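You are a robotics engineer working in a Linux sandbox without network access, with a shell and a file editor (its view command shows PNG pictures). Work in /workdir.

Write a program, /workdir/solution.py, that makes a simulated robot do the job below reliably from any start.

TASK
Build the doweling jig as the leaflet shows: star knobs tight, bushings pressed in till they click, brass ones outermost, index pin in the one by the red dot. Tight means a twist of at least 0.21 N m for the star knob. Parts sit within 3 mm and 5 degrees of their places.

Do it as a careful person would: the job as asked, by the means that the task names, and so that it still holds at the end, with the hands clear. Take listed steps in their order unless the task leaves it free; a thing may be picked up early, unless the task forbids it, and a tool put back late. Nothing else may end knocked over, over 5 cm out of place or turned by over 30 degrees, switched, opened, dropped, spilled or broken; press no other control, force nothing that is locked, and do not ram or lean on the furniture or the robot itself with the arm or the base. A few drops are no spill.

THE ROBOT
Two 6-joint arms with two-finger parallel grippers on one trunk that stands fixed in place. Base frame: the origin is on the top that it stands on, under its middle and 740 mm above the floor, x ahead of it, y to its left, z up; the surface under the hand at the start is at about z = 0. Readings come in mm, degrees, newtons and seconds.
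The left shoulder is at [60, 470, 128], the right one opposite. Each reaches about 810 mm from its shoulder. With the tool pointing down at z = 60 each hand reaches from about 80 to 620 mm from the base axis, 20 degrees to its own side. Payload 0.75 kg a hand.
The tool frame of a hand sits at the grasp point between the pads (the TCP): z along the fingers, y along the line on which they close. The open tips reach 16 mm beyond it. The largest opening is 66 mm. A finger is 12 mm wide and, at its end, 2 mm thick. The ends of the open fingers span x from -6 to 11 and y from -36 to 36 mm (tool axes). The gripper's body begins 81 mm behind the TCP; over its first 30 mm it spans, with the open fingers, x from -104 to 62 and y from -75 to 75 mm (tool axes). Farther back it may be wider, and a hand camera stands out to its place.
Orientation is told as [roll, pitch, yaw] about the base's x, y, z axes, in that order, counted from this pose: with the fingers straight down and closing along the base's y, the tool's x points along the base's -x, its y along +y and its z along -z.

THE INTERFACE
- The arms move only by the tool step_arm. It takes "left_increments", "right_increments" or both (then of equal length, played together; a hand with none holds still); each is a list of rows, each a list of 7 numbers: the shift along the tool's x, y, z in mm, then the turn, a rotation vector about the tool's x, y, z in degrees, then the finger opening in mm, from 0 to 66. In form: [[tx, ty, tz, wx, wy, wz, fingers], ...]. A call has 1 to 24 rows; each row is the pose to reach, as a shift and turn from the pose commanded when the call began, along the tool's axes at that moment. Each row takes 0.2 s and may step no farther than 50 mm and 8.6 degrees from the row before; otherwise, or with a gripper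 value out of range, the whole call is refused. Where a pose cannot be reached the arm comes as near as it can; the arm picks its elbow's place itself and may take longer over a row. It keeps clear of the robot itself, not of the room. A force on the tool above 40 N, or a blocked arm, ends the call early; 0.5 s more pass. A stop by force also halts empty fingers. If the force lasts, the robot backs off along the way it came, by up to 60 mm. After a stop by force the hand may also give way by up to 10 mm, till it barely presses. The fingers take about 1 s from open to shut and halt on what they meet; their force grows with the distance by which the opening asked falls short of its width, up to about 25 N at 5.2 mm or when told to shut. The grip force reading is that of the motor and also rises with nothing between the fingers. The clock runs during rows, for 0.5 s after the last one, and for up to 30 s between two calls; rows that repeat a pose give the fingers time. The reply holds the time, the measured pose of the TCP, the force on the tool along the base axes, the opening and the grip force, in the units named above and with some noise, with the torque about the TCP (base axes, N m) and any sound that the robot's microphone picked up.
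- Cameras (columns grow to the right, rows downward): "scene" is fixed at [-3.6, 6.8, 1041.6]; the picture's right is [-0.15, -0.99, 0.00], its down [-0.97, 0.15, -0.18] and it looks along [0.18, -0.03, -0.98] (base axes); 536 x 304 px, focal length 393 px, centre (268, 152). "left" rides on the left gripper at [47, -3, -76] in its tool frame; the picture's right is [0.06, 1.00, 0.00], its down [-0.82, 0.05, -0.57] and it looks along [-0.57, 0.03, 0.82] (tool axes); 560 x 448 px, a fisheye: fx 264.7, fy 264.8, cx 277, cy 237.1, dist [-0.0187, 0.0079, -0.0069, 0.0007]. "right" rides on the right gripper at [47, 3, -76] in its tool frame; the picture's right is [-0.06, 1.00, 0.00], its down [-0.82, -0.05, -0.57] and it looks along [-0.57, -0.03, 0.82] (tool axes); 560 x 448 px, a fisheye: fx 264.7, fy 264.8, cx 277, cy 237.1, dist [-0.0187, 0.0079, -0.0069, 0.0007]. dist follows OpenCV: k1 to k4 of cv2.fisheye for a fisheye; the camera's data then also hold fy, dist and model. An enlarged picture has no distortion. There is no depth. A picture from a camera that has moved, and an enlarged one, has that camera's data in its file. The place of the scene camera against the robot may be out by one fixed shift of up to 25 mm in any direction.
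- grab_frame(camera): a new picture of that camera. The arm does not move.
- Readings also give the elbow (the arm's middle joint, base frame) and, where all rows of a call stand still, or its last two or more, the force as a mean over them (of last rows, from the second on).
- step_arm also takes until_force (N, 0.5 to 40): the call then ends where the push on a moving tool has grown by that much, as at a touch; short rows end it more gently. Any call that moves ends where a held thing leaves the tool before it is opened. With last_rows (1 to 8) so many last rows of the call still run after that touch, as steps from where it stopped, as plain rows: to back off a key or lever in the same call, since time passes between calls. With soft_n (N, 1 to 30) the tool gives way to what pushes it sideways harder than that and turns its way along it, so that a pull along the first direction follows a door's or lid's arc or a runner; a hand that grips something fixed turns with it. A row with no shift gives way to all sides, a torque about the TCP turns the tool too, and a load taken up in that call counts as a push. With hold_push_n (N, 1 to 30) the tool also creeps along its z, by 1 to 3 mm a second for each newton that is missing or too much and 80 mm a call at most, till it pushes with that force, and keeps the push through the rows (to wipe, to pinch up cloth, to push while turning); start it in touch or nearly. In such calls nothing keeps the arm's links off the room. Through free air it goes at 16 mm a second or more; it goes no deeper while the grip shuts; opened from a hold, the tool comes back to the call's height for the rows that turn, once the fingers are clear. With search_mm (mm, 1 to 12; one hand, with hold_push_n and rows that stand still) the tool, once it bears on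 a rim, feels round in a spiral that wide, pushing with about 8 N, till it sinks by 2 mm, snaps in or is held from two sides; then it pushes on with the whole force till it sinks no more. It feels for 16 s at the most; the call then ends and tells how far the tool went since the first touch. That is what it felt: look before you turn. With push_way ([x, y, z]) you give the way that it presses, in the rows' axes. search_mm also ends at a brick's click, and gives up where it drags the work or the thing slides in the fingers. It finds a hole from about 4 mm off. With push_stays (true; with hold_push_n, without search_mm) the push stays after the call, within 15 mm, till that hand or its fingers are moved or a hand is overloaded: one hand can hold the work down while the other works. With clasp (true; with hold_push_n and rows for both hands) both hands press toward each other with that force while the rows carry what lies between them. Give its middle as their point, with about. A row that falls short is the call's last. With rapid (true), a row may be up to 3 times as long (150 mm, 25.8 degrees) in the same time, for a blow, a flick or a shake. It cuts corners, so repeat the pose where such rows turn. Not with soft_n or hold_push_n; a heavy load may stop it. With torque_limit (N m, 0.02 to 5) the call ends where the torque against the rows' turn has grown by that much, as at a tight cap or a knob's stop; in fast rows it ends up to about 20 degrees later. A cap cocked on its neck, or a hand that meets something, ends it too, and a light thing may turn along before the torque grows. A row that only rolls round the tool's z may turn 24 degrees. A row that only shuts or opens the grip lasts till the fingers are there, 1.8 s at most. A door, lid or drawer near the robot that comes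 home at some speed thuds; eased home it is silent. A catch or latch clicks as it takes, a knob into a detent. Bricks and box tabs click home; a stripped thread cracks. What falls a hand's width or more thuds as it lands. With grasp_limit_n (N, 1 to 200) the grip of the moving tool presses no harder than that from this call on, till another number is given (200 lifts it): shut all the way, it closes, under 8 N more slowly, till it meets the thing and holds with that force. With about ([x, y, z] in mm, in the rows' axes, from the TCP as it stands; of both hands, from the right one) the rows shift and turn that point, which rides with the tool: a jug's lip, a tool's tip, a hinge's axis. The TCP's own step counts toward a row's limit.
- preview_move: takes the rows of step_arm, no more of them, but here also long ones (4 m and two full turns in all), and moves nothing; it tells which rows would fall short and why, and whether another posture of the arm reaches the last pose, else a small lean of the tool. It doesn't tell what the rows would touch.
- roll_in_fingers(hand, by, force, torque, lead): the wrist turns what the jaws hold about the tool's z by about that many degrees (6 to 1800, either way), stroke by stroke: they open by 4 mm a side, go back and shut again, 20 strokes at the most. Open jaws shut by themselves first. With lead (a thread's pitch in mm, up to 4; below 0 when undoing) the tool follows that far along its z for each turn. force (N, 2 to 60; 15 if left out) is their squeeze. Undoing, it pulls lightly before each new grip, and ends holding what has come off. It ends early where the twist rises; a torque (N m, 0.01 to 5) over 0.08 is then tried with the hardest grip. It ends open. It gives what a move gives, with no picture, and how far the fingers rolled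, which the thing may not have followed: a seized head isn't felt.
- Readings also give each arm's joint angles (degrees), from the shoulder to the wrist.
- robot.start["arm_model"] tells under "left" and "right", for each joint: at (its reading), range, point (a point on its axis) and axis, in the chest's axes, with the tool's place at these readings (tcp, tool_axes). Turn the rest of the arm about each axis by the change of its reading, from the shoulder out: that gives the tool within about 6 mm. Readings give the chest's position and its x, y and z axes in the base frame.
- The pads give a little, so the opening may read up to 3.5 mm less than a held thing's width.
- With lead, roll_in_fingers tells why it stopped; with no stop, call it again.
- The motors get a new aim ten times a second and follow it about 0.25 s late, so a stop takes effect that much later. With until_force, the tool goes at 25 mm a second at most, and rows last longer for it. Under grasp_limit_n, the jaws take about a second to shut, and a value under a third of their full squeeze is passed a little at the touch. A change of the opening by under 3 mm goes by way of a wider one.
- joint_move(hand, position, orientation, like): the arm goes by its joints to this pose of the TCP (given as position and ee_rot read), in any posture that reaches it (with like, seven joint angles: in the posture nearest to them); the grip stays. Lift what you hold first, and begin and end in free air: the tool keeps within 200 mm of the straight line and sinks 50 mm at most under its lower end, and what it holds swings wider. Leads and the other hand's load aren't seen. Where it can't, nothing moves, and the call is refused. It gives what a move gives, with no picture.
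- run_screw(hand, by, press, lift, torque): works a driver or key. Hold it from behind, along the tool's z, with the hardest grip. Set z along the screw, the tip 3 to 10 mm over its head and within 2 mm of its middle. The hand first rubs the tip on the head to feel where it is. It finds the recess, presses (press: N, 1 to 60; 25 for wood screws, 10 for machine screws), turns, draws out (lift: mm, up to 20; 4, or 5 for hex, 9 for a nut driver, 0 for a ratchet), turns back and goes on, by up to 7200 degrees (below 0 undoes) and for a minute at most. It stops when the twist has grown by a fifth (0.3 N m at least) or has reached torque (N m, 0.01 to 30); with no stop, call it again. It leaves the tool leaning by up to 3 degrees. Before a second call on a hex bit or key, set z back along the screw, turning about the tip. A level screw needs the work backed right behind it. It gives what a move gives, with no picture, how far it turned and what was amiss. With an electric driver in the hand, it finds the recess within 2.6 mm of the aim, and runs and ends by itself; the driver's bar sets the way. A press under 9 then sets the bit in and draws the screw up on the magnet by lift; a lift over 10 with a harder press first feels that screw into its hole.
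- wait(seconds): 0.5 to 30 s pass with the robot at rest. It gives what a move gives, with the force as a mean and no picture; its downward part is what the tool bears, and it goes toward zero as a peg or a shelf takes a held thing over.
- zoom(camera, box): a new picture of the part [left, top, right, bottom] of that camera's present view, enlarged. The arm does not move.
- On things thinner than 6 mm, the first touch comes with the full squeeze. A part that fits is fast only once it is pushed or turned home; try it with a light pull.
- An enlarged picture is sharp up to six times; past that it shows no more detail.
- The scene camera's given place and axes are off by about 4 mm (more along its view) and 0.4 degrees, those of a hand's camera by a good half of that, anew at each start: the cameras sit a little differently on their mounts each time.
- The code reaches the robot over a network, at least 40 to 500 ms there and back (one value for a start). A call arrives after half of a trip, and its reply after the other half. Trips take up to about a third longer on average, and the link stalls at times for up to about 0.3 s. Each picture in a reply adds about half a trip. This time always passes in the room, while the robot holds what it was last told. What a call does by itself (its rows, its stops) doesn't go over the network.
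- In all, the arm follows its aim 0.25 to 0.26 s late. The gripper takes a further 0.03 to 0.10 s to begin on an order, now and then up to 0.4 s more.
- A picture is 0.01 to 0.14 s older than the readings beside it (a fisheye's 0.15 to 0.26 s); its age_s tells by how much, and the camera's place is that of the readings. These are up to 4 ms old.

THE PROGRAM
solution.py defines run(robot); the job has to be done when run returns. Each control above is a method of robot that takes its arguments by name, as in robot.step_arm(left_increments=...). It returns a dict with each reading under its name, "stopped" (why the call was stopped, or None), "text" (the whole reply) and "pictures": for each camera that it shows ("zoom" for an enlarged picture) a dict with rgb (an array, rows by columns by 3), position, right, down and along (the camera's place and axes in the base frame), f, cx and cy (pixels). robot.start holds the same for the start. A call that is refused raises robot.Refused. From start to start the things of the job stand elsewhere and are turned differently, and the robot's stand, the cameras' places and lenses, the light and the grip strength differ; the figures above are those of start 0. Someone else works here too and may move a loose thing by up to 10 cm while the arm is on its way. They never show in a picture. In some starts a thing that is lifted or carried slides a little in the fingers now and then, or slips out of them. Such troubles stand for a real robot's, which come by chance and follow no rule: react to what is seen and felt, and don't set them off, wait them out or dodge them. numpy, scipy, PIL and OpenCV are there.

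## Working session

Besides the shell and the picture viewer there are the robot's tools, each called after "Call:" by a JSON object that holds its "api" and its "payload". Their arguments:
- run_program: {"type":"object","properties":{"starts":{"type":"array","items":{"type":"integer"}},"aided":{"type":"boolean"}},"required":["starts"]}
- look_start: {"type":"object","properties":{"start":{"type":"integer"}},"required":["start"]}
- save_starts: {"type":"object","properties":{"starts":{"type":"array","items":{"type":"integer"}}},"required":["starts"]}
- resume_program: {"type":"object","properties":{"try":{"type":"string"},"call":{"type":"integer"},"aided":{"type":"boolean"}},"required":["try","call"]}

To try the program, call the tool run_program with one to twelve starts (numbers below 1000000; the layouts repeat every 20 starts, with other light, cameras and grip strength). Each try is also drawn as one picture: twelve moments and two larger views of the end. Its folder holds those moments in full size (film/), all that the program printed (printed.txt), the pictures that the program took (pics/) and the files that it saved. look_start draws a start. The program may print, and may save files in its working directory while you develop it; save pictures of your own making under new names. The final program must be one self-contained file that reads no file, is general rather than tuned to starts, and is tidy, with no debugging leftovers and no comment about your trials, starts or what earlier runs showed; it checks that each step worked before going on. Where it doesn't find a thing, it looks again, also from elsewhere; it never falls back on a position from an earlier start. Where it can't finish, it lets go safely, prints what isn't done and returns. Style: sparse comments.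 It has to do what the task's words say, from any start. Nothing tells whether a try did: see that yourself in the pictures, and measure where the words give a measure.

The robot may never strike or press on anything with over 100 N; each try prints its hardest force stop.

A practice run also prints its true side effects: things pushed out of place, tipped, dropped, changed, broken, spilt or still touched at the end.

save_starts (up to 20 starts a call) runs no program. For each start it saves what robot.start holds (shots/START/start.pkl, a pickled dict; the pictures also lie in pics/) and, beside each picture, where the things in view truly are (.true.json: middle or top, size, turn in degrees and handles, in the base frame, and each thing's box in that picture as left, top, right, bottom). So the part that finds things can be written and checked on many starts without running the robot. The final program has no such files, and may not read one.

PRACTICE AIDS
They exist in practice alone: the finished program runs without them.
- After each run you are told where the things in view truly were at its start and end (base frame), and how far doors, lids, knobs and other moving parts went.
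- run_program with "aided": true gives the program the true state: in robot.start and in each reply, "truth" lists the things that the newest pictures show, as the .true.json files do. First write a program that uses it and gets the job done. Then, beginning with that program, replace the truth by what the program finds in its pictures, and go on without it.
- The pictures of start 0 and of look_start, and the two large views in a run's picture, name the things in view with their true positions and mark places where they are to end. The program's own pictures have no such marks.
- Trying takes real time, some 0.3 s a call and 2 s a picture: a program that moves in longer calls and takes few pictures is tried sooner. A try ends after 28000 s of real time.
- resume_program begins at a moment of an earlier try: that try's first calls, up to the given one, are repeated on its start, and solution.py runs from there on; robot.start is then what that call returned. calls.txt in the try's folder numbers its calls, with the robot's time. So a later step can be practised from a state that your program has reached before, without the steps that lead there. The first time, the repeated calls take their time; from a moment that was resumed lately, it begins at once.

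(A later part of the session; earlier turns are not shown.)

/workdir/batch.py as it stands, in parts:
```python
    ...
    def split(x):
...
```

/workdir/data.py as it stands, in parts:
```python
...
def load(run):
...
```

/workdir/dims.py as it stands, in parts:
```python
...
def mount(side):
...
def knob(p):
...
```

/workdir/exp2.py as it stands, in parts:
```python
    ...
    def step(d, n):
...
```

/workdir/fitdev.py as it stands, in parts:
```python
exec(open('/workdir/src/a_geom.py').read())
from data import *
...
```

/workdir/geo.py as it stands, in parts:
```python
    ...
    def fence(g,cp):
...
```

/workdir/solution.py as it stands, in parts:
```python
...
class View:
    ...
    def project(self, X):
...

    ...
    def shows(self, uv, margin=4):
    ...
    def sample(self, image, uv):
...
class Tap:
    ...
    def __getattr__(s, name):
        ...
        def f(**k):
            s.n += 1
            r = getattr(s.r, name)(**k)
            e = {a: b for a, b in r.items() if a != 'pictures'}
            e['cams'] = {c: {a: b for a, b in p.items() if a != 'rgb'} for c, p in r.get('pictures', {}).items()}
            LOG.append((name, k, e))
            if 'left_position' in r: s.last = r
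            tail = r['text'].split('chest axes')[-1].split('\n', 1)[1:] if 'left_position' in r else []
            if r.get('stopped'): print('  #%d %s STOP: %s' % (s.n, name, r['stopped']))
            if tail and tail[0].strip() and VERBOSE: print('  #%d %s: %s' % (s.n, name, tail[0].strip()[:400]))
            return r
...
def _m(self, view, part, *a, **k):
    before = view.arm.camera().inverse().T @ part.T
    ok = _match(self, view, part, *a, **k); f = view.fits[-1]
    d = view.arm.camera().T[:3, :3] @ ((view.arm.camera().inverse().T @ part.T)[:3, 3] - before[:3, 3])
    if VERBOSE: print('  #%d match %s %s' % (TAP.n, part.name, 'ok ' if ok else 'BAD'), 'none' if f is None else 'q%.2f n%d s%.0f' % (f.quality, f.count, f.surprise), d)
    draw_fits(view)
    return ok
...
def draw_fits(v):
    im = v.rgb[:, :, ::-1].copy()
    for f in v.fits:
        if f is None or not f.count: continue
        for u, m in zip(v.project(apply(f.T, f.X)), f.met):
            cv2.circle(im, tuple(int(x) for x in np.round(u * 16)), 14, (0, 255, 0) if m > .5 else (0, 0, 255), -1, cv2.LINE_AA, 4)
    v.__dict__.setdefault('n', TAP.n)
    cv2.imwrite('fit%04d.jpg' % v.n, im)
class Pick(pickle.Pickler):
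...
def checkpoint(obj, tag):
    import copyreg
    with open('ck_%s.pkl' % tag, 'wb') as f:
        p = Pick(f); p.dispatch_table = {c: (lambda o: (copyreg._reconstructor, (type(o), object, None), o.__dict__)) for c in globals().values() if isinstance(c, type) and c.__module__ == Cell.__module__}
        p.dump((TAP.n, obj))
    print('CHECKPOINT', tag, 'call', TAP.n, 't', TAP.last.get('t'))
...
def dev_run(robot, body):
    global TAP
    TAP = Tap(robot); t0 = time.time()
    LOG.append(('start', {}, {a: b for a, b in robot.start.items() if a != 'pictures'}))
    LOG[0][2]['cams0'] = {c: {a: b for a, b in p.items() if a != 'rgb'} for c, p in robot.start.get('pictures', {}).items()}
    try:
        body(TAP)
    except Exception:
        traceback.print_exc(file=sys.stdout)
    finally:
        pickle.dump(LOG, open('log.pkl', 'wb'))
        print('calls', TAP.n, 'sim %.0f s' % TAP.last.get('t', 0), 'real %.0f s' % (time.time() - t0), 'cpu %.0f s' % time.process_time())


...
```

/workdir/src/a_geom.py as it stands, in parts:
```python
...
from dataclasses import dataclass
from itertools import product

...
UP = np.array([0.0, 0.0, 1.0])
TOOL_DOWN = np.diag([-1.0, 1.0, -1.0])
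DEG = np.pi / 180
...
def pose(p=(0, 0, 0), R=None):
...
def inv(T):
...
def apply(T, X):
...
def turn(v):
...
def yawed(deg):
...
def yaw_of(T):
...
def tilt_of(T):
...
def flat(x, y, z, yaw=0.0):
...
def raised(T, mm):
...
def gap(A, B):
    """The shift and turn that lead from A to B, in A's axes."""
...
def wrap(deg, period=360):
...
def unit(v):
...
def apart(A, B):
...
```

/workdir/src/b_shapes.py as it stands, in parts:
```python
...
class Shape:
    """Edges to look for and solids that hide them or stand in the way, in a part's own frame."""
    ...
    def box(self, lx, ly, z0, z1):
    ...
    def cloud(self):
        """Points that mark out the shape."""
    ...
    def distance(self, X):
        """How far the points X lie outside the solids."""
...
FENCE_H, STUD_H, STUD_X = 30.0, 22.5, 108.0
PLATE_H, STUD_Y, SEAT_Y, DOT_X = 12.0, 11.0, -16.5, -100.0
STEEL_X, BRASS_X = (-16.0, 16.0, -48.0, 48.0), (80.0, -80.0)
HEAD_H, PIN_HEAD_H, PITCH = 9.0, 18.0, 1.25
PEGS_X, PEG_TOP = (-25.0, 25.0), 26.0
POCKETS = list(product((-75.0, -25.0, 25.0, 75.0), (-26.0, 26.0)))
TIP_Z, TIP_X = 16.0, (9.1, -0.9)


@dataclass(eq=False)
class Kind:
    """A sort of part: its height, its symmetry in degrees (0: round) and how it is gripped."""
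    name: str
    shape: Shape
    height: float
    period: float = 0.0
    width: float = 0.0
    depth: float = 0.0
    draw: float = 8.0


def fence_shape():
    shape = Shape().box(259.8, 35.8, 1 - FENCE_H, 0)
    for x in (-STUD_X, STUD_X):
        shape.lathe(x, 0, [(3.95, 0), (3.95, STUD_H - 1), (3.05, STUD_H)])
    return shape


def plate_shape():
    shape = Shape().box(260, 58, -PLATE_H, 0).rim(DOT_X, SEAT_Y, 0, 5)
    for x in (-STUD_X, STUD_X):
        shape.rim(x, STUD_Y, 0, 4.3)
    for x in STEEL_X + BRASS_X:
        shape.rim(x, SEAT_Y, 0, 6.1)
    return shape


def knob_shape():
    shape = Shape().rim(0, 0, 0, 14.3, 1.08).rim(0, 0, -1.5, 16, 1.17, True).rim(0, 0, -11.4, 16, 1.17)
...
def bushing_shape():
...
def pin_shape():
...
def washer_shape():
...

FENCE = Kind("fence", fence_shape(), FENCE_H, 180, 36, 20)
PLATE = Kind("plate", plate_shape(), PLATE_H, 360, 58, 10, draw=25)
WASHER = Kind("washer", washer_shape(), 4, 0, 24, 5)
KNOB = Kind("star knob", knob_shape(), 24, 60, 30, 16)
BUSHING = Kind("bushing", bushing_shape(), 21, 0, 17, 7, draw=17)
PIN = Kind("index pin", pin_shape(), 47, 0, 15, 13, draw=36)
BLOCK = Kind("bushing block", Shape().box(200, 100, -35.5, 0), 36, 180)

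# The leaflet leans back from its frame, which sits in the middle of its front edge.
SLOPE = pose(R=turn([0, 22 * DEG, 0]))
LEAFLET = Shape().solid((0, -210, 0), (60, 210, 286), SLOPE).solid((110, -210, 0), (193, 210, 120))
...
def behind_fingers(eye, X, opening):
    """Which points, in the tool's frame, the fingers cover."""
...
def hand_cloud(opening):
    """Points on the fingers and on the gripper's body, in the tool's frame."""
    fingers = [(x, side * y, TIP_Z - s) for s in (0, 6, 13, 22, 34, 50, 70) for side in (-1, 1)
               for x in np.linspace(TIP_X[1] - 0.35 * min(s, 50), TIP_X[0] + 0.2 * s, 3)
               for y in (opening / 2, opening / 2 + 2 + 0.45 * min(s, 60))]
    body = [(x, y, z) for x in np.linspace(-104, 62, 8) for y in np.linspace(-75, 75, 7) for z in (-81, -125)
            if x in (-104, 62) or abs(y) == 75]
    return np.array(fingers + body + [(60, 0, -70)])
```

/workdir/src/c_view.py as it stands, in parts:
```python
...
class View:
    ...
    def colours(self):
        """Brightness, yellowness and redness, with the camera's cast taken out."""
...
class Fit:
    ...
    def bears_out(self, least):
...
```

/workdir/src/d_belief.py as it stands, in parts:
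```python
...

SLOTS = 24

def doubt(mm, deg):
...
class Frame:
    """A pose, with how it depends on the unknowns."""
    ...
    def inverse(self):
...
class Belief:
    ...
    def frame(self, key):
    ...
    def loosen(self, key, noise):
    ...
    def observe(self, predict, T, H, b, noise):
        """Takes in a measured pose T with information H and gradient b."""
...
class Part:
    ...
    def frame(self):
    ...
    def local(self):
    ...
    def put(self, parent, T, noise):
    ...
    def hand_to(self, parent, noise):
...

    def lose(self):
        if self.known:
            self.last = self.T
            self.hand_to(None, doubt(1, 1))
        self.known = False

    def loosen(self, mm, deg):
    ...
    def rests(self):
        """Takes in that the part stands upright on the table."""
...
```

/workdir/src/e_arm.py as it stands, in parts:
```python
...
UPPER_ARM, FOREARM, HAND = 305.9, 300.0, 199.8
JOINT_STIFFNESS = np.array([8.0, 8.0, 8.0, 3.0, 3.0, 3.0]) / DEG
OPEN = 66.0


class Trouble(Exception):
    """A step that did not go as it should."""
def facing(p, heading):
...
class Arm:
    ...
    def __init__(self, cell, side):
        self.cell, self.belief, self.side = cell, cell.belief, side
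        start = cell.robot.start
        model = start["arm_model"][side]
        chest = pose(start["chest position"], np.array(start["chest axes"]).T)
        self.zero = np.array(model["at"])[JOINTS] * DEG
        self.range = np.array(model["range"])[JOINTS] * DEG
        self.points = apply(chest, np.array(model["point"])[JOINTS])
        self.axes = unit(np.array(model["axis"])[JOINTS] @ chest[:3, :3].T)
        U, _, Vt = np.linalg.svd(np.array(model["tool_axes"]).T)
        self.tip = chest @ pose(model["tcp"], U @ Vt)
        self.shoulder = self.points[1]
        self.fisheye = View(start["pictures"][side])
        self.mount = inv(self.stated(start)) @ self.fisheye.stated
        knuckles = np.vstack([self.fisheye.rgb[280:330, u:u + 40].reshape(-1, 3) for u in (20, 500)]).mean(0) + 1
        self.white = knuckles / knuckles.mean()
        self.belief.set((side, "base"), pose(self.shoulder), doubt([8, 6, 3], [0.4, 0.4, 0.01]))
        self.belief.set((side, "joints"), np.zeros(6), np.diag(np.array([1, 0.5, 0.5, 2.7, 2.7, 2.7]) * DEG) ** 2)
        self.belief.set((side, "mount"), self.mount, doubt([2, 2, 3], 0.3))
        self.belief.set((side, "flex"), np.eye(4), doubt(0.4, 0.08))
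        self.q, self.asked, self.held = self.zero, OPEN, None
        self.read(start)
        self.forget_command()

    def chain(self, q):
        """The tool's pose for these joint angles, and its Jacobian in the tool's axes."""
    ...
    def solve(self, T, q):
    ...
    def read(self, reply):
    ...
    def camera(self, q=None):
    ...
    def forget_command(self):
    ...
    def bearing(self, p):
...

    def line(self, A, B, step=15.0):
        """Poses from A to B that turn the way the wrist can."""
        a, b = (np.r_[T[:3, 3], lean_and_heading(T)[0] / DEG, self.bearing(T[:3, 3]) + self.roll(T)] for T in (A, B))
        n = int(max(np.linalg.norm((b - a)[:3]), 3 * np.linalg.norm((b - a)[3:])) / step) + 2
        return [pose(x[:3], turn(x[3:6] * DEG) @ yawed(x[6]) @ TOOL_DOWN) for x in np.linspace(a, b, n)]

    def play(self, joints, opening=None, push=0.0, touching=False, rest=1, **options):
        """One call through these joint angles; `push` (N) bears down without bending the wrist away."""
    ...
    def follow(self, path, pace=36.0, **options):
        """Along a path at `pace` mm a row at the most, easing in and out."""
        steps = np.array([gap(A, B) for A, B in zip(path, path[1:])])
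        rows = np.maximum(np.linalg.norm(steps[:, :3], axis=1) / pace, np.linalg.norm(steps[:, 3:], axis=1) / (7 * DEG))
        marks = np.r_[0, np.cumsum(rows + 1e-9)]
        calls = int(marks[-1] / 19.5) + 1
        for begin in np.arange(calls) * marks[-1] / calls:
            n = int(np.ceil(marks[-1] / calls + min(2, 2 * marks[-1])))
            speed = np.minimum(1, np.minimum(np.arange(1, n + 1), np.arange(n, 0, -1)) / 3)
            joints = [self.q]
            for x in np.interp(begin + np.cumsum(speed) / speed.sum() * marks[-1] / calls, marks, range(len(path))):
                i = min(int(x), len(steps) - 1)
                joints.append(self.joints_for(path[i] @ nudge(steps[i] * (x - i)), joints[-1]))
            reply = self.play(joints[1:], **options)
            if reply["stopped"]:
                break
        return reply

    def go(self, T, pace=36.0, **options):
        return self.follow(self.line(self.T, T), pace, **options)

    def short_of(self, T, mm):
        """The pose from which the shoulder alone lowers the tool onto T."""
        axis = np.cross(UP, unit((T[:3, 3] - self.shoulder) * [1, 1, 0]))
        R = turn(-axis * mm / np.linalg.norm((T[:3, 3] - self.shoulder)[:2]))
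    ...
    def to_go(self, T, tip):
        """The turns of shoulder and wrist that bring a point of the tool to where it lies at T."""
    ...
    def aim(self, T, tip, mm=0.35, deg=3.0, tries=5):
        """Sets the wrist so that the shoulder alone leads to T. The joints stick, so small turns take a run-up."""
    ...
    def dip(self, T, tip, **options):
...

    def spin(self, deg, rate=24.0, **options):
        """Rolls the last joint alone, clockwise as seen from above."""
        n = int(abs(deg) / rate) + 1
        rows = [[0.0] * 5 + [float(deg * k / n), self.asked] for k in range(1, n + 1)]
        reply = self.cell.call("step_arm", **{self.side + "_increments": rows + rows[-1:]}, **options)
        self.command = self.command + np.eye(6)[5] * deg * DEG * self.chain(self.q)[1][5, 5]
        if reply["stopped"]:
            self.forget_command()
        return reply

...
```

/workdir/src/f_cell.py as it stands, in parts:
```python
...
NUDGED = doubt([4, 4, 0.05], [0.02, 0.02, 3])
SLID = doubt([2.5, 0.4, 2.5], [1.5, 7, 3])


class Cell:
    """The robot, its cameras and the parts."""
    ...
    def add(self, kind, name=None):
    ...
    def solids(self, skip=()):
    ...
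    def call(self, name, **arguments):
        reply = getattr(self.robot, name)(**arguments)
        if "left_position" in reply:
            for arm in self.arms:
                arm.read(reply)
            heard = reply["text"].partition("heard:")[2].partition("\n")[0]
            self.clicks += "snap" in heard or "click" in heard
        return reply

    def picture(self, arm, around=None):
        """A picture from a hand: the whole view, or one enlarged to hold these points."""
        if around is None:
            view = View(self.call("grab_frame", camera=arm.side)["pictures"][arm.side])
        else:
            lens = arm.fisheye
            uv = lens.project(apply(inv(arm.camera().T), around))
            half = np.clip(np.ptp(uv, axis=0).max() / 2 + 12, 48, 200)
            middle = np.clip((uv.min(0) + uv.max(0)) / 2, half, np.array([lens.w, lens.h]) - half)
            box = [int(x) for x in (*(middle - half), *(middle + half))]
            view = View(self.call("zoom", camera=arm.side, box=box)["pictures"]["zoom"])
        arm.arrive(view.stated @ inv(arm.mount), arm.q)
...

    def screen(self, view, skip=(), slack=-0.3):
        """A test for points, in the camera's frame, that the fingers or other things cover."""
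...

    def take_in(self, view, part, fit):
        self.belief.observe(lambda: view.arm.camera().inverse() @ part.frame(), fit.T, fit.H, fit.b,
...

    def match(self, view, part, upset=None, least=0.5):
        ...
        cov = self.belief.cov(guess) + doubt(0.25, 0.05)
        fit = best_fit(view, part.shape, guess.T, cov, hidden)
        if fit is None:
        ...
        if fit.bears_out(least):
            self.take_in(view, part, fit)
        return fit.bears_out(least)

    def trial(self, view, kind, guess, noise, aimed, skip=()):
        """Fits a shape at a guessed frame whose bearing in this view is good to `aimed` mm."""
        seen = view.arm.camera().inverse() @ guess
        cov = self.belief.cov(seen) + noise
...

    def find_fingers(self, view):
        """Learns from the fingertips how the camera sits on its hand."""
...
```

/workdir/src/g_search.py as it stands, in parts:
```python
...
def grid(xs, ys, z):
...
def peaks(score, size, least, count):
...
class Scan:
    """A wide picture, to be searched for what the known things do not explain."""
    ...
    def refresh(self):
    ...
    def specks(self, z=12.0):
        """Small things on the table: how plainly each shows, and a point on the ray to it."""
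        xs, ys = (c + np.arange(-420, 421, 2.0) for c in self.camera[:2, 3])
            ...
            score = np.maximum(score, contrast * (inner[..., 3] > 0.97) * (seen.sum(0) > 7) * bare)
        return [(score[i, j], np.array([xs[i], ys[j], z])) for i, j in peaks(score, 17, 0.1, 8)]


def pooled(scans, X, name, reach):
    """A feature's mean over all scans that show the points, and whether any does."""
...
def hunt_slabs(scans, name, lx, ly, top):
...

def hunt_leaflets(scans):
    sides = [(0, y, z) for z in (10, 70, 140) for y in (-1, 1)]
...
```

```bash
cd /workdir; python - <<'E'
import re
def sub(f,a,b,n=1):
    s=open(f).read(); assert a in s,(f,a); open(f,'w').write(s.replace(a,b,n))
sub('src/a_geom.py','from itertools import product','from itertools import pairwise, product')
open('src/a_geom.py','a').write('''

def lack(value, least):
    return np.maximum(least - np.asarray(value), 0)


def ball(p, r):
    return np.asarray(p) + r * np.vstack([np.eye(3), -np.eye(3)])
''')
f='src/b_shapes.py'
s=open(f).read()
a=s.index('@dataclass'); b=s.index('def fence_shape')
s=s[:a]+'''@dataclass(eq=False)
class Kind:
    """A sort of part. It looks the same every `period` degrees (0: round), is gripped `depth` below its top,
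    has to be drawn `draw` out of its store and meets its seat `entry` above its final place."""
    name: str
    shape: Shape
    height: float
    period: float = 0.0
    width: float = 0.0
    depth: float = 0.0
    draw: float = 8.0
    entry: float = 0.0
    offset: float = 3.5

    @property
    def opening(self):
        return min(1.3 * self.width + 6, OPEN)

    @property
    def big(self):
        return self.period >= 180

    def grip(self, lean):
        """The part's pose between fingers that lean by so many degrees against its axis."""
        pad = min(self.depth / 2, 4)
        return pose([self.offset, 0, TIP_Z - pad], turn([0, lean * DEG, 0]) @ TOOL_DOWN) @ pose([0, 0, self.depth - pad])


'''+s[b:]
a=s.index('FENCE = Kind'); b=s.index('# The leaflet leans')
s=s[:a]+'''FENCE = Kind("fence", fence_shape(), FENCE_H, 180, width=36, depth=20)
PLATE = Kind("plate", plate_shape(), PLATE_H, 360, width=58, depth=10, draw=25, entry=STUD_H)
WASHER = Kind("washer", washer_shape(), 4, width=24, depth=5, entry=STUD_H - PLATE_H)
KNOB = Kind("star knob", knob_shape(), 24, 60, width=30, depth=16, entry=STUD_H - PLATE_H - 4, offset=0)
BUSHING = Kind("bushing", bushing_shape(), 21, width=17, depth=7, draw=17, entry=PLATE_H)
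PIN = Kind("index pin", pin_shape(), 47, width=15, depth=13, draw=36, entry=29)
BLOCK = Kind("bushing block", Shape().box(200, 100, -35.5, 0), 36, 180)
STAND = Kind("washer stand", Shape().box(90, 40, -10, 0), 10, 180)

'''+s[b:]
s=s.replace('TIP_Z, TIP_X = 16.0, (9.1, -0.9)','TIP_Z, TIP_X, OPEN = 16.0, (9.1, -0.9), 66.0')
s=s.replace('''    return np.array(fingers + body + [(60, 0, -70)])''','''    wrist = [(x, y, z) for x in (-45, 45) for y in (-45, 45) for z in (-170, -220)]
    return np.array(fingers + body + wrist + [(60, 0, -70)])''')
open(f,'w').write(s)

f='src/d_belief.py'
sub(f,'SLOTS = 24','SLOTS = 25')
sub(f,'''    def lose(self):''','''    def turn(self, deg):
        """Names another of its like sides the front."""
        self.put(self.parent, self.belief.frame(self) @ flat(0, 0, 0, deg), 0)

    def lose(self):''')

f='src/e_arm.py'
sub(f,'OPEN = 66.0\n','')
sub(f,'''        self.q, self.asked, self.held = self.zero, OPEN, None''','''        self.q, self.asked, self.held, self.parked = self.zero, OPEN, None, False''')
sub(f,'''    def line(self, A, B''','''    def posture(self, T):
        """The elbow's place, the wrist's distance from the shoulder, and the wrist's bend and roll."""
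        wrist = apply(T, [0, 0, -HAND]) - self.shoulder
        far = np.linalg.norm(wrist)
        rise = np.arcsin(wrist[2] / far) + np.arccos(min((UPPER_ARM ** 2 + far ** 2 - FOREARM ** 2) / (2 * UPPER_ARM * far), 1))
        elbow = UPPER_ARM * (np.cos(rise) * unit(wrist * [1, 1, 0]) + np.sin(rise) * UP)
        x, y, z = unit(wrist - elbow) @ T[:3, :3]
        return elbow + self.shoulder, far, np.arccos(z) / DEG, np.arctan2(y, -x) / DEG

    def slack(self, T):
        """How far the pose keeps from the limits of the arm, and the elbow from the wall."""
        elbow, far, bend, _ = self.posture(T)
        return min(596 - far, far - 150, 3 * (120 - bend), 3 * (bend - 15), elbow[1] - self.cell.wall - 62)

    def eased(self, T):
        """T, leant toward or away from the shoulder as far as these limits ask."""
        axis = np.cross(unit((T[:3, 3] - self.shoulder) * [1, 1, 0]), UP)
        leant = (pose(T[:3, 3], turn(axis * deg * DEG) @ T[:3, :3]) for deg in sorted(range(-45, 46), key=abs))
        return next((other for other in leant if self.slack(other) >= 0), T)

    def line(self, A, B''')
sub(f,'''            if reply["stopped"]:
                break
        return reply

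    def go(''','''            if reply["stopped"]:
                raise Trouble(f"the {self.side} arm {reply['stopped']}")

    def go(''')
sub(f,'''        return self.follow(self.line(self.T, T), pace, **options)
''','''        self.follow(self.line(self.T, T), pace, **options)

    def rise(self, mm, pace=12.0, **options):
        self.go(self.eased(raised(self.T, mm)), pace, **options)
''')
s=open(f).read(); a=s.index('    def spin(')
s=s[:a]+'''    def wiggle(self, T, tip, mm):
        """Feels round T in a spiral, bearing down lightly."""
        spiral = [pose(mm * min(k / 14, 1) * yawed(k * 45)[0]) @ T for k in range(1, 22)]
        self.play([self.q + self.to_go(step, tip) * [0, 0, 0, 1, 1, 1] for step in spiral + [T]], push=3)

    def spin(self, deg, rate=24.0, lead=0.0, wait=0, **options):
        """Rolls the last joint alone, clockwise as seen from above, after `wait` rows for the fingers."""
        n = int(np.ceil(abs(deg) / rate))
        shares = [0.0] * wait + [k / n for k in range(1, n + 1)] + [1.0]
        rows = [[0.0, 0.0, float(lead * s), 0.0, 0.0, float(deg * s), self.asked] for s in shares]
        reply = self.cell.call("step_arm", **{self.side + "_increments": rows}, **options)
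        self.command = self.command + np.eye(6)[5] * deg * DEG * self.chain(self.q)[1][5, 5]
        self.command = self.solve(self.chain(self.command)[0] @ pose([0, 0, lead]), self.command)
        if reply["stopped"]:
            self.forget_command()
        return reply

    def fingers(self, opening):
        self.asked = float(np.clip(opening, 0, OPEN))
        self.cell.call("step_arm", **{self.side + "_increments": [[0.0] * 6 + [self.asked]] * 2})

    def grips(self, kind):
        return -3.5 < self.opening - kind.width < 4.5
'''
open(f,'w').write(s)

f='src/f_cell.py'
s=open(f).read()
s=s.replace('''SLID = doubt([2.5, 0.4, 2.5], [1.5, 7, 3])
''','''SLID = doubt([2.5, 0.4, 2.5], [1.5, 7, 3])
EXACT, FAIR, ROUGH = doubt(0.1, 0.03), doubt(0.5, 0.15), doubt(1.5, 0.4)
''')
s=s.replace('''        reply = getattr(self.robot, name)(**arguments)
''','''        try:
            reply = getattr(self.robot, name)(**arguments)
        except self.robot.Refused as refusal:
            raise Trouble(f"{name} was refused: {refusal}") from refusal
''')
a=s.index('    def take_in'); b=s.index('        fit = best_fit(view, part.shape, guess.T, cov, hidden)')
s=s[:a]+'''    def take_in(self, view, part, fit, noise=EXACT):
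        self.belief.observe(lambda: view.arm.camera(view.q).inverse() @ part.frame(), fit.T, fit.H, fit.b, noise)

    def match(self, view, part, upset=None, least=0.5, noise=EXACT):
        """Refines a part's pose, allowing for an `upset` of it. False: it isn't there; None: it is out of view."""
        guess, hidden = view.arm.camera(view.q).inverse() @ part.frame(), self.screen(view, [part])
        cov = self.belief.cov(guess) + doubt(0.23, 0.04) + noise
'''+s[b:]
s=s.replace("            self.take_in(view, part, fit)\n","            self.take_in(view, part, fit, noise)\n")
s=s.replace("seen = view.arm.camera().inverse() @ guess","seen = view.arm.camera(view.q).inverse() @ guess")
open(f,'w').write(s)

f='src/g_search.py'
s=open(f).read()
s=s.replace('''"""Small things on the table: how plainly each shows, and a point on the ray to it."""''','''"""Small things on the table: how plainly each shows, where it is, and whether it is red."""''')
s=s.replace('''        return [(score[i, j], np.array([xs[i], ys[j], z])) for i, j in peaks(score, 17, 0.1, 8)]
''','''        eye, found = self.camera[:3, 3], []
        for i, j in peaks(score, 17, 0.15, 8):
            red = image[i, j, 2] > 0.45
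            ray = np.array([xs[i], ys[j], z]) - eye
            found.append((score[i, j], eye + ray * ((38 if red else z) - eye[2]) / ray[2], red))
        return found
''')
open(f,'w').write(s)
E
cat > src/h_move.py <<'E'


# ---------------------------------------------------------------- moving about

CRUISE = 84.0
OPEN_SPOTS = list(product((210.0, 290.0), (0.0, -130.0, 130.0, -250.0, 250.0)))
LEANS = (0, 10, -10, 20, -20, 30, -30, 45, -45)
UNFIT = 90.0


class Mover(Cell):
    """Chooses poses and ways that keep the hands clear of things."""

    def room(self, X, skip=()):
        """How far each point keeps from the things and the wall."""
        room = X[..., 1] - self.wall
        for shape, T in self.solids(skip):
            room = np.minimum(room, shape.distance(apply(inv(T), X)))
        return room

    def costs(self, arm, poses, opening, skip=()):
        """How awkward these poses of the hand are; from UNFIT on they won't do."""
        hand = hand_cloud(opening)
        X = np.array([apply(T, hand) for T in poses])
        room = np.minimum(self.room(X, skip), 4 * X[..., 2] + 4).min(1)
        slack = np.array([arm.slack(T) for T in poses])
        roll = np.array([max(abs(arm.roll(T)), abs(arm.posture(T)[3])) for T in poses])
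        lean = np.array([180 - tilt_of(T) for T in poses])
        return (2.5 * lack(room, 9) + 0.3 * lack(slack, 20) + 0.02 * roll + 0.5 * lean
                + 100 * ((room < 1) | (slack < 0) | (roll > 164) | (lean > 62)))

    def travel(self, arm, goal, opening=None):
        """Up, across and down to the goal, with the other arm out of the way."""
        other = self.left if arm is self.right else self.right
        if not other.parked and not arm.parking:
            self.park(other)
        X, start, arm.parked = hand_cloud(max(arm.asked, opening or 0)), arm.T, False
        if arm.held:
            X = np.vstack([X, apply(arm.held.local, arm.held.shape.cloud())])
        a, b = (arm.eased(raised(T, lack(apply(T, X)[:, 2].min(), CRUISE))) for T in (start, goal))
        routes = [[start, goal]] * bool(apart(start, goal) < 70) + [[start, a, b, goal]]
        for spot in sorted(OPEN_SPOTS, key=lambda p: apart(flat(*p, 0), a) + apart(flat(*p, 0), b)):
            p = [*spot, max(a[2, 3], b[2, 3])]
            routes.append([start, a, *(facing(p, arm.bearing(p) + arm.roll(T)) for T in (a, b)), b, goal])
        best = None
        for route in routes:
            path = [start] + [arm.eased(T) for A, B in pairwise(route) for T in arm.line(A, B)[1:]]
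            room = self.room(np.array([apply(T, X) for T in path]), [arm.held]).min(1)
            squeeze = lack(room.min(), min(room[0] - 2, room[-1] - 2, 12))
            if best is None or squeeze < best[0] - 1:
                best = squeeze, path
            if not squeeze:
                break
        arm.follow(best[1], opening=opening, rest=2)
        if np.linalg.norm(gap(arm.T, best[1][-1])[:3]) > 12:
            raise Trouble(f"the {arm.side} arm fell short of {goal[:3, 3].round()}")

    def park(self, arm):
        arm.parking = True
        try:
            self.travel(arm, facing([310, np.sign(arm.shoulder[1]) * 410, 215], 0))
        finally:
            arm.parking = False
        arm.parked = True

    def overlook(self, arm, X, z):
        """Takes the hand to about this height, where its camera sees the points well."""
        middle, poses, extra = X.mean(0), [], []
        inward = unit([250 - middle[0], 0.5 * arm.shoulder[1] - middle[1], 0])
        for shift, roll in product((0, 50, 110), range(-135, 136, 45)):
            p = np.array([*middle[:2], z]) + shift * inward
            heading = arm.bearing(p) + roll
            poses.append(arm.eased(facing(p + 20 * yawed(heading)[:, 0], heading)))
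            seen = apply(inv(poses[-1]), X)
            shown = arm.fisheye.shows(arm.fisheye.project(apply(inv(arm.mount), seen)), 12)
            shown &= ~behind_fingers(arm.mount[:3, 3], seen, arm.opening if arm.held else OPEN)
            extra.append(0.15 * shift + 60 * (1 - shown.mean()) + 0.02 * abs(roll - arm.roll(arm.T)))
        costs = self.costs(arm, poses, OPEN, [arm.held]) + extra
        self.travel(arm, poses[costs.argmin()], None if arm.held else OPEN)

    def nearest_arm(self, p):
        holding = [arm for arm in self.arms if arm.held and np.linalg.norm((p - arm.shoulder)[:2]) < 640]
        return min(holding or self.arms, key=lambda arm: np.linalg.norm(p - arm.shoulder))

    def best_turn(self, arm, part, grip, target):
        """The cost and the turn about its own axis with which a part, gripped so, is best set at the target."""
        turns = range(0, 360, part.kind.period if part.kind.big else 15)
        poses = [target @ flat(0, 0, 0, deg) @ inv(grip) for deg in turns]
        costs = self.costs(arm, poses, part.kind.opening, [part])
        return costs.min(), turns[costs.argmin()]

    def best_grasp(self, part, target, leans=LEANS):
        """The arm and the grip that serve best to take a part to the target, or None."""
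        kind, T, options = part.kind, part.T, []
        level = 0 if kind.period else np.arctan2(T[2, 1], T[2, 0]) / DEG
        for arm, lean in product(self.arms, leans):
            if np.linalg.norm((T[:3, 3] - arm.shoulder)[:2]) > 720 or any(cost < abs(lean) for cost, *_ in options):
                continue
            turns = level + np.arange(0, 360, min(kind.period, 180) or 15)
            grips = [kind.grip(lean) @ flat(0, 0, 0, -deg) for deg in turns]
            poses = [T @ inv(grip) for grip in grips]
            costs = self.costs(arm, poses, kind.opening, [part]) + [40 * abs(P[2, 1]) * (not kind.big) for P in poses]
            for k in np.argsort(costs)[:1 + kind.big]:
                onward = self.best_turn(arm, part, grips[k], target)[0] if costs[k] < UNFIT else UNFIT
                if onward < UNFIT:
                    options.append((costs[k] + onward, arm, grips[k], turns[k]))
        return min(options, key=lambda option: option[0])[1:] if options else None
E
python - <<'E'
s=open('/workdir/src/h_move.py').read()
s=s.replace('''    def travel(self, arm, goal, opening=None):
        """Up, across and down to the goal, with the other arm out of the way."""
        other = self.left if arm is self.right else self.right
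        if not other.parked and not arm.parking:
            self.park(other)
        X, start''','''    def travel(self, arm, goal, opening=None):
        self.park(self.left if arm is self.right else self.right)
        self.cross(arm, goal, opening)

    def park(self, arm):
        if not arm.parked:
            self.cross(arm, facing([310, np.sign(arm.shoulder[1]) * 410, 215], 0))
        arm.parked = True

    def cross(self, arm, goal, opening=None):
        """Up, across and down to the goal."""
        X, start''')
a=s.index('    def park(self, arm):\n        arm.parking'); b=s.index('    def overlook')
s=s[:a]+s[b:]
open('/workdir/src/h_move.py','w').write(s)
E
cat > src/i_find.py <<'E'


# ---------------------------------------------------------------- looking round

VANTAGES = [(300, 400, 105), (170, 130, 70), (330, 300, 20), (250, 130, -30), (60, 160, -80), (200, 200, -115)]
BENCH_X, BENCH_Y = np.arange(-100, 640, 4.0), np.arange(-620, 620, 4.0)


class Finder(Mover):
    """Finds the parts, and learns from them how the hands truly stand."""

    def __init__(self, robot):
        super().__init__(robot)
        self.block, self.fence, self.plate, self.stand, self.pin = map(self.add, (BLOCK, FENCE, PLATE, STAND, PIN))
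        self.washers, self.knobs = [self.add(WASHER) for _ in range(2)], [self.add(KNOB) for _ in range(2)]
        self.steel = [self.add(BUSHING, "steel bushing") for _ in STEEL_X]
        self.brass = [self.add(BUSHING, "brass bushing") for _ in BRASS_X]
        self.clutter = np.zeros((len(BENCH_X), len(BENCH_Y)), bool)

    @property
    def jig(self):
        """The part that shows where the jig is."""
        return self.plate if self.plate.known and self.plate.parent is self.fence else self.fence

    def vantage(self, arm, x, y, roll):
        side = np.sign(arm.shoulder[1])
        p = [x, side * y, 290]
        self.travel(arm, arm.eased(facing(p, arm.bearing(p) + side * roll)), None if arm.held else OPEN)
        return self.picture(arm)

    def survey(self):
        slabs, scans = (self.block, self.fence, self.plate), []
        for arm in (self.right, self.left):
            for vantage in VANTAGES:
                view = self.vantage(arm, *vantage)
                if vantage is VANTAGES[0]:
                    self.find_fingers(view)
                for part in slabs:
                    if part.known:
                        self.match(view, part, least=0.85, noise=ROUGH)
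                scans.append(Scan(self, view))
                for part in slabs:
                    if not part.known:
                        self.spot_slab(scans[-1], part, 0.9, ROUGH)
        for scan, part in product(scans[::-1], slabs):
            if part.known:
                self.match(scan.view, part, least=0.85, noise=FAIR)
        self.map_bench(scans)
        for part in slabs:
            if not part.known:
                self.find(part)
        self.find_washers(scans)
        self.find_bushings()
        self.find_loose(scans, [part for part in (*self.knobs, self.pin) if not part.known])

    def map_bench(self, scans):
        """Notes the leaflets, the wall and the wooden rests."""
        for scan in scans:
            scan.refresh()
        self.fixtures += [(LEAFLET, T) for score, T in hunt_leaflets(scans) if score > 0.8]
        for scan in scans:
            scan.refresh()
        ys = np.arange(-520, -900, -6.0)
        total = pooled(scans[:len(VANTAGES)], grid(np.arange(200, 520, 8.0), ys, 0), "wood", 600).sum(0)
        tone = total[:, 0] / (total[:, 1] + 1e-3)
        self.wall = min(self.wall, ys[np.argmax(tone > tone[0] / 2)] + 20)
        wood = pooled(scans, grid(BENCH_X, BENCH_Y, 8), "wood", 330)[..., 0]
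        self.clutter = ndimage.binary_opening(wood > 0.3, np.ones((2, 2)))

    def spot_slab(self, scan, part, least, noise=EXACT):
        """Looks for the block, the fence or the plate in one wide picture."""
        kind, top, spread = part.kind, part.kind.height, doubt([50, 50, 0.2], [0.1, 0.1, 4])
        if part.parent is self.fence:
            top = FENCE_H + PLATE_H
        elif kind is PLATE:
            top, spread = 21, doubt([50, 50, 4], [6, 2.5, 4])
        lx, ly = 2 * kind.shape.boxes[0][1][:2]
        for score, T in hunt_slabs([scan], "brown" if kind is PLATE else "wood", lx, ly, top):
            guesses = [raised(T, top) @ flat(0, 0, 0, deg) for deg in range(0, kind.period, 180) if score > 1.1]
            fits = [(self.trial(scan.view, kind, guess, spread, 5), guess) for guess in guesses]
            fit, guess = max(fits, key=lambda pair: pair[0].merit if pair[0] else 0, default=(None, None))
            if fit and fit.bears_out(least):
                part.put(None, guess, spread)
                self.take_in(scan.view, part, fit, noise)
                scan.refresh()
                return True
        return False

    def adopt(self, view, part, parent, guesses, spread, least):
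        """Takes the part to be at the best of these poses on its parent, if the picture bears that out."""
        frames = [parent.frame() @ T if parent else Frame(T) for T in guesses]
        fits = [self.trial(view, part.kind, frame, spread, 6) for frame in frames]
        fit, guess = max(zip(fits, guesses), key=lambda pair: pair[0].merit if pair[0] else 0)
        if fit and fit.bears_out(least):
            part.put(parent, guess, spread)
            self.take_in(view, part, fit)
        return part.known

    def tint(self, view, T, radius):
        """Yellowness and redness on a ring round a part's top."""
        X = apply(inv(view.arm.camera(view.q).T) @ T, [radius * yawed(deg)[0] for deg in range(0, 360, 10)])
        return np.median(view.sample(np.dstack(view.colours()[1:]), view.project(X)[None])[0], 0)

    def find_washers(self, scans):
        for _, T in hunt_slabs(scans, "wood", 90, 40, STAND.height):
            guess = raised(T, STAND.height)
            arm, X = self.nearest_arm(T[:3, 3]), apply(guess, 1.3 * STAND.shape.cloud())
            self.overlook(arm, X, 150)
            view = self.picture(arm, X)
            if self.adopt(view, self.stand, None, [guess], doubt([5, 5, 0.3], [0.1, 0.1, 4]), 0.6):
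                for washer, x in zip(self.washers, PEGS_X):
                    self.adopt(view, washer, self.stand, [pose([x, 0, PEG_TOP - STAND.height])], doubt([1, 1, 0.5], 1), 0.5)
                return

    def find_bushings(self):
        arm = self.nearest_arm(self.block.T[:3, 3])
        self.overlook(arm, self.block.cloud(), 190)
        self.sight(arm, self.block)
        view, found = self.picture(arm, self.block.cloud()), []
        self.match(view, self.block)
        for x, y in POCKETS:
            if not self.pin.known and self.tint(view, self.block.T @ pose([x, y, 16]), 3)[1] > 0.15:
                self.adopt(view, self.pin, self.block, [pose([x, y, 16])], doubt([0.7, 0.7, 1], 1.5), 0.4)
                continue
            T = pose([x, y, HEAD_H])
            fit = self.trial(view, BUSHING, self.block.frame() @ T, doubt([0.5, 0.5, 0.3], 1), 6)
            found.append((fit.quality if fit else 0, self.tint(view, self.block.T @ T, 6.3)[0], T))
        found = sorted(found, key=lambda entry: -entry[0])[:len(self.steel + self.brass)]
        print("   pockets", [(round(float(q), 2), round(float(y), 2)) for q, y, _ in found])
        for part, (quality, _, T) in zip(self.steel + self.brass, sorted(found, key=lambda entry: entry[1])):
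            part.put(self.block, T, doubt([0.5, 0.5, 0.3], 1))

    def find_loose(self, scans, parts):
        """Looks closely at the specks in these scans till the parts are found."""
        for scan in scans:
            scan.refresh()
        tried = []
        for _, p, red in sorted((speck for scan in scans for speck in scan.specks()), key=lambda speck: -speck[0]):
            wanted = [part for part in parts if not part.known and (part.kind is PIN) == red]
            arm = self.nearest_arm(p)
            if (not wanted or abs(p[1]) > 560 or np.linalg.norm((p - arm.shoulder)[:2]) > 660 or self.room(p) < 3
                    or any(np.linalg.norm((p - other)[:2]) < 25 for other in tried) or len(tried) > 3 + len(parts)):
                continue
            tried.append(p)
            kind = wanted[0].kind
            self.overlook(arm, ball(p, 30), 150)
            guesses = [flat(*p[:2], kind.height, deg) for deg in range(0, kind.period or 1, 20)]
            self.adopt(self.picture(arm, ball(p, 35)), wanted[0], None, guesses, doubt([6, 6, 0.3], [0.5, 0.5, 7]), 0.6)

    def find(self, part):
        """Looks for a lost part where it was last, then from all round."""
        for attempt in range(len(VANTAGES) + 1):
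            p = np.array([250.0, 0, 0]) if part.last is None else part.last[:3, 3]
            arm = self.nearest_arm(p)
            if attempt:
                view = self.vantage(arm, *VANTAGES[attempt - 1])
            else:
                self.overlook(arm, ball(p * [1, 1, 0], 120), 270)
                view = self.picture(arm)
            if part.kind.big:
                self.spot_slab(Scan(self, view), part, 0.8)
            else:
                self.find_loose([Scan(self, view)], [part])
            if part.known:
                return
        raise Trouble(f"the {part.name} is nowhere to be seen")

    def sight(self, arm, part, upset=NUDGED):
        """Makes sure that a part is where it is thought to be, and measures it."""
        view = self.picture(arm, None if part.kind.big else np.vstack([ball(p, 9) for p in part.cloud()]))
        if not self.match(view, part, upset):
            (part.root if part.kind.big else part).lose()
            raise Trouble(f"the {part.name} is not where it was")
        return view
E
cat > src/j_job.py <<'E'


# ---------------------------------------------------------------- the job

TRIES = 5
TIGHT = 0.28
FINGERTIP = np.array([0, 0, TIP_Z])


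class Job(Finder):
    """The steps of the leaflet."""

    def free_map(self, skip):
        """How far each spot of the bench lies from what stands on it."""
        taken = self.clutter | np.any([self.room(grid(BENCH_X, BENCH_Y, z), skip) < 2 for z in (6, 18, 35)], 0)
        return 4 * ndimage.distance_transform_edt(~taken)

    def choose_site(self):
        """A pose for the fence where both hands reach the studs and the knobs can be turned."""
        sites = [flat(x, y, FENCE_H, deg) for x, y, deg in product(range(170, 340, 8), range(-104, 105, 8), range(0, 360, 10))]
        sites = np.array([self.fence.T, self.fence.T @ flat(0, 0, 0, 180)] + sites)
        outline = [(x, y, 0) for x in np.linspace(-130, 130, 14) for y in (-40, -11, 18)]
        X = np.array([(STUD_X, 0, 0), (-STUD_X, 0, 0)] + outline) @ sites[:, :3, :3].transpose(0, 2, 1) + sites[:, None, :3, 3]
        cells = [(X[..., 0] - BENCH_X[0]) / 4, (X[..., 1] - BENCH_Y[0]) / 4]
        low = ndimage.map_coordinates(self.free_map([self.fence]), cells, order=1).min(1)
        high = self.room(X[:, :2] + [0, 0, 135]).min(1)
        left, right = (np.linalg.norm((X - arm.shoulder)[..., :2], axis=2) for arm in self.arms)
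        costs = (2 * lack(low, 28) + 40 * lack(low, 10) + 0.7 * lack(high, 140) + 10 * lack(high, 105)
                 + lack(540, right[:, :2].max(1)) + 10 * lack(564, right[:, :2].max(1)) + 0.1 * right[:, 2:].mean(1)
                 + 0.5 * lack(555, left[:, :2].max(1)) + 10 * lack(600, left[:, :2].max(1)))
        costs[:2] -= 15
        k = costs.argmin()
        print("   site", k, sites[k][:2, 3], round(yaw_of(sites[k])), "cost %.0f low %.0f high %.0f left %.0f right %.0f" % (costs[k], low[k], high[k], left[k, :2].max(), right[k, :2].max()))
        return sites[k]

    def free_spot(self, arm, part):
        """A pose on the bench where the part can be put down and taken up again at ease."""
        X = grid(BENCH_X, BENCH_Y, 0)
        reach = np.linalg.norm((X - arm.shoulder)[..., :2], axis=2)
        need = np.linalg.norm(part.shape.cloud()[:, :2], axis=1).max() + 35
        costs = (5 * lack(self.free_map([part]), need) + lack(self.room(X + [0, 0, 120], [part]), 140) + lack(reach, 290)
                 + lack(480, reach) + 5 * lack(450, abs(X[..., 1])) + 0.05 * np.linalg.norm(X - part.T[:3, 3], axis=2))
        return flat(*X.reshape(-1, 3)[costs.argmin(), :2], part.kind.height, yaw_of(part.T))

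    # ---- taking up and putting down

    def locate(self, part):
        if not part.placed:
            self.find(part.root if part.known else part)

    def fetch(self, part, target, leans=LEANS):
        """The arm that holds the part, which is taken up first if need be."""
        if part.known and isinstance(part.parent, Arm):
            return part.parent
        self.locate(part)
        grasp = self.best_grasp(part, target, leans)
        if grasp is None:
            raise Trouble(f"no hand can take the {part.name} to its place")
        arm, grip, deg = grasp
        if not part.kind.big:
            part.turn(deg)
            grip = grip @ flat(0, 0, 0, deg)
        self.take(arm, part, grip)
        return arm

    def take(self, arm, part, grip):
        kind = part.kind

        def goal(mm=0.0):
            return raised(part.T @ inv(grip), mm)
        self.travel(arm, goal(kind.depth + 20), kind.opening)
        if part.parent is self.block:
            self.sight(arm, self.block)
        self.sight(arm, part)
        over = arm.eased(goal(kind.depth + 6))
        arm.follow(arm.line(arm.T, over) + arm.line(over, arm.short_of(goal(), 5))[1:], 12)
        arm.aim(goal(), FINGERTIP, 0.6)
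        for _ in range(2):
            if arm.T[2, 3] > goal(1)[2, 3]:
                arm.dip(goal(), FINGERTIP, touching=True)
        miss = gap(goal(), arm.T)
        if np.linalg.norm(miss[:3]) > 4:
            raise Trouble(f"the fingers did not get round the {part.name}")
        arm.fingers(0)
        if not arm.grips(kind):
            arm.fingers(kind.opening)
            part.lose()
            raise Trouble(f"the fingers missed the {part.name}")
        part.hand_to(arm, doubt([0.7, 0.7 + abs(miss[1]), 0.7], [1, 2, 2]))
        arm.held = part
        arm.rise(kind.draw + 6, 8, rest=2)
        self.check_grip(arm)

    def check_grip(self, arm, around=()):
        """Measures how the held part lies between the fingers."""
        part = arm.held
        part.loosen([0.15, 0.1, 0.15], [0.2, 0.5, 0.2])
        view = self.picture(arm, None if part.kind.big else np.vstack([*(ball(p, 5) for p in part.cloud()), *around]))
        if not arm.grips(part.kind) or not (self.match(view, part, SLID) or self.match(view, part, 6 * SLID)):
            raise Trouble(f"the {part.name} has slipped in the fingers")
        return view

    def let_go(self, arm):
        part = arm.held
        part.hand_to(None, doubt([1, 1, 2], 1))
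        arm.held = None
        arm.fingers(part.kind.opening)

    def put_down(self, arm, target):
        part = arm.held
        deg = self.best_turn(arm, part, part.local, target)[1]

        def goal(mm):
            return raised(target @ flat(0, 0, 0, deg) @ inv(part.local), mm)
        self.travel(arm, goal(45))
        self.check_grip(arm)
        arm.go(goal(5), 10)
        arm.go(goal(-2), 3, touching=True)
        self.let_go(arm)
        part.rests()
        arm.rise(part.kind.depth + 25, rest=2)
        self.sight(arm, part)

    # ---- fitting

    def enter(self, arm, seat, deg=None):
        """Lines the held part up with its seat on the fence and starts it in. Gives the tool's pose by height."""
        part, kind = arm.held, arm.held.kind
        self.locate(self.jig)
        if deg is None:
            cost, deg = self.best_turn(arm, part, part.local, self.fence.T @ seat)
            if cost >= UNFIT:
                self.put_down(arm, self.free_spot(arm, part))
                raise Trouble(f"the {part.name} cannot be set in with this grip")

        def goal(mm=0.0):
            return raised(self.fence.T @ seat @ flat(0, 0, 0, deg) @ inv(part.local), kind.entry + mm)

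        def depth():
            return (apply(goal(), tip) - apply(arm.T, tip))[2]
        # The plate would hide the fence from straight above.
        aside = self.fence.T[:3, 1] * np.sign(self.fence.T[:3, 1] @ (arm.shoulder - self.fence.T[:3, 3])) * 60 * kind.big
        self.travel(arm, pose(aside) @ goal(24))
        self.sight(arm, self.jig)
        if kind.big:
            self.check_grip(arm)
            arm.go(arm.eased(goal(20)), 20)
        arm.go(arm.short_of(goal(), 6), 12, rest=2)
        self.match(self.check_grip(arm, [ball(apply(self.fence.T @ seat, [0, 0, -kind.height / 2]), 24)]), self.jig)
        tip = apply(part.local, [0, 0, -kind.height])
        if np.linalg.norm(gap(arm.T, arm.short_of(goal(), 6))[:3]) > 3.5 or depth() > -2:
            arm.go(arm.short_of(goal(), 6), 6)
        arm.aim(goal(), tip, 0.3, 0.2 if kind.big else 3)
        report(arm, goal(), tip, "aimed")
        arm.dip(goal(-3.5), tip, touching=True)
        report(arm, goal(), tip, "dipped")
        for mm in (0.9, 1.6) * (kind is not KNOB):
            if depth() < 2.2:
                arm.wiggle(goal(), tip, mm)
                report(arm, goal(), tip, "wiggled")
        if depth() < 2.0 and kind is not KNOB:
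            self.fence.loosen([1, 1, 0], [0, 0, 0.5])
            raise Trouble(f"the {part.name} did not go in")
        return goal

    def leave(self, arm, seat, play):
        """Lets go of a part in its seat and looks whether it sits there."""
        part = arm.held
        self.let_go(arm)
        part.put(self.fence, seat, play)
        self.fence.loosen([1, 1, 0], [0, 0, 0.5])
        arm.rise(part.kind.depth + 18, 8, rest=2)
        self.sight(arm, self.jig)
        if not part.kind.big:
            self.sight(arm, part, None)

    def lay_fence(self):
        self.locate(self.fence)
        site = self.choose_site()
        if self.fence.parent or apart(site, self.fence.T) > 1 or abs(wrap(yaw_of(inv(site) @ self.fence.T), 180)) > 1:
            self.put_down(self.fetch(self.fence, site), site)
        if abs(yaw_of(inv(site) @ self.fence.T)) > 90:
            self.fence.turn(180)

    def fit_plate(self):
        seat = pose([0, -STUD_Y, PLATE_H])
        self.locate(self.fence)
        arm = self.fetch(self.plate, self.fence.T @ seat)
        goal = self.enter(arm, seat)
        arm.go(goal(-PLATE.entry - 1.5), 4, touching=True)
        report(arm, goal(-PLATE.entry), FINGERTIP, "down")
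        self.leave(arm, seat, doubt([0.3, 0.3, 0.2], [0.2, 0.1, 0.15]))

    def fit_washer(self, washer, x):
        seat = pose([x, 0, PLATE_H + WASHER.height])
        self.locate(self.jig)
        arm = self.fetch(washer, self.fence.T @ seat)
        goal = self.enter(arm, seat)
        arm.go(goal(3 - WASHER.entry), 3, touching=True)
        self.leave(arm, seat, doubt([0.3, 0.3, 0.3], 0.5))

    def sweep(self, arm, seat, skip):
        """The widest range of the wrist's roll in which the hand turns freely over a stud."""
        p, rolls = (self.fence.T @ seat)[:3, 3], np.arange(-160, 161, 10)
        X = np.array([apply(facing(p, arm.bearing(p) + roll), hand_cloud(KNOB.opening)) for roll in rolls])
        runs, count = ndimage.label(self.room(X, skip).min(1) > 4)
        free = max((rolls[runs == k] for k in range(1, count + 1)), key=len, default=[0])
        if np.ptp(free) < 70:
            raise Trouble("there is no room to turn the knob")
        return free[0], free[-1]

    def fit_knob(self, knob, x):
        seat = pose([x, 0, PLATE_H + WASHER.height + KNOB.height])
        self.locate(self.jig)
        self.locate(knob)
        target = self.fence.T @ seat
        if not knob.parent and self.best_grasp(knob, target, [0]) is None:
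            spot = self.free_spot(self.nearest_arm(knob.T[:3, 3]), knob)
            self.put_down(self.fetch(knob, spot), spot)
        arm = self.fetch(knob, target, [0])
        low, high = self.sweep(arm, seat, [knob, *self.washers])
        upright = facing(target[:3, 3], arm.bearing(target[:3, 3]) + high - 4)
        self.enter(arm, seat, yaw_of(inv(target) @ upright @ knob.local))
        self.tighten(arm, seat, low, high)
        knob.put(arm, pose(knob.local[:3, 3], knob.local[:3, :3]), doubt(2, 5))
        self.fence.loosen([2, 2, 0], [0, 0, 2])
        self.leave(arm, inv(self.fence.T) @ flat(*(self.fence.T @ seat)[:3, 3], yaw_of(knob.T)), doubt([0.3, 0.3, 1], [0.5, 0.5, 15]))

    def tighten(self, arm, seat, low, high):
        turned, snug, idle, peak = 0.0, 0, [0.04], 0.0
        while peak < TIGHT + np.median(idle):
            roll = arm.roll(arm.T)
            if turned > 2600 or snug > 14:
                self.let_go(arm)
                raise Trouble("the star knob does not get tight")
            if roll - low < 12:
                arm.asked = KNOB.opening
                arm.spin(-60 * ((high - roll + 5) // 60), wait=4)
                idle.append(arm.twist)
                arm.fingers(0)
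                print("   regrip", arm.T[:3, 3], arm.opening, "idle", round(arm.twist, 2), idle[-1], arm.force)
                continue
            if snug:
                arm.spin(4, 2)
                peak, snug = max(peak, arm.twist), snug + 1 if snug < 3 or peak > 0.12 else 0
                print("   step %.2f" % arm.twist, end="")
            else:
                deg = min(roll - low, 299)
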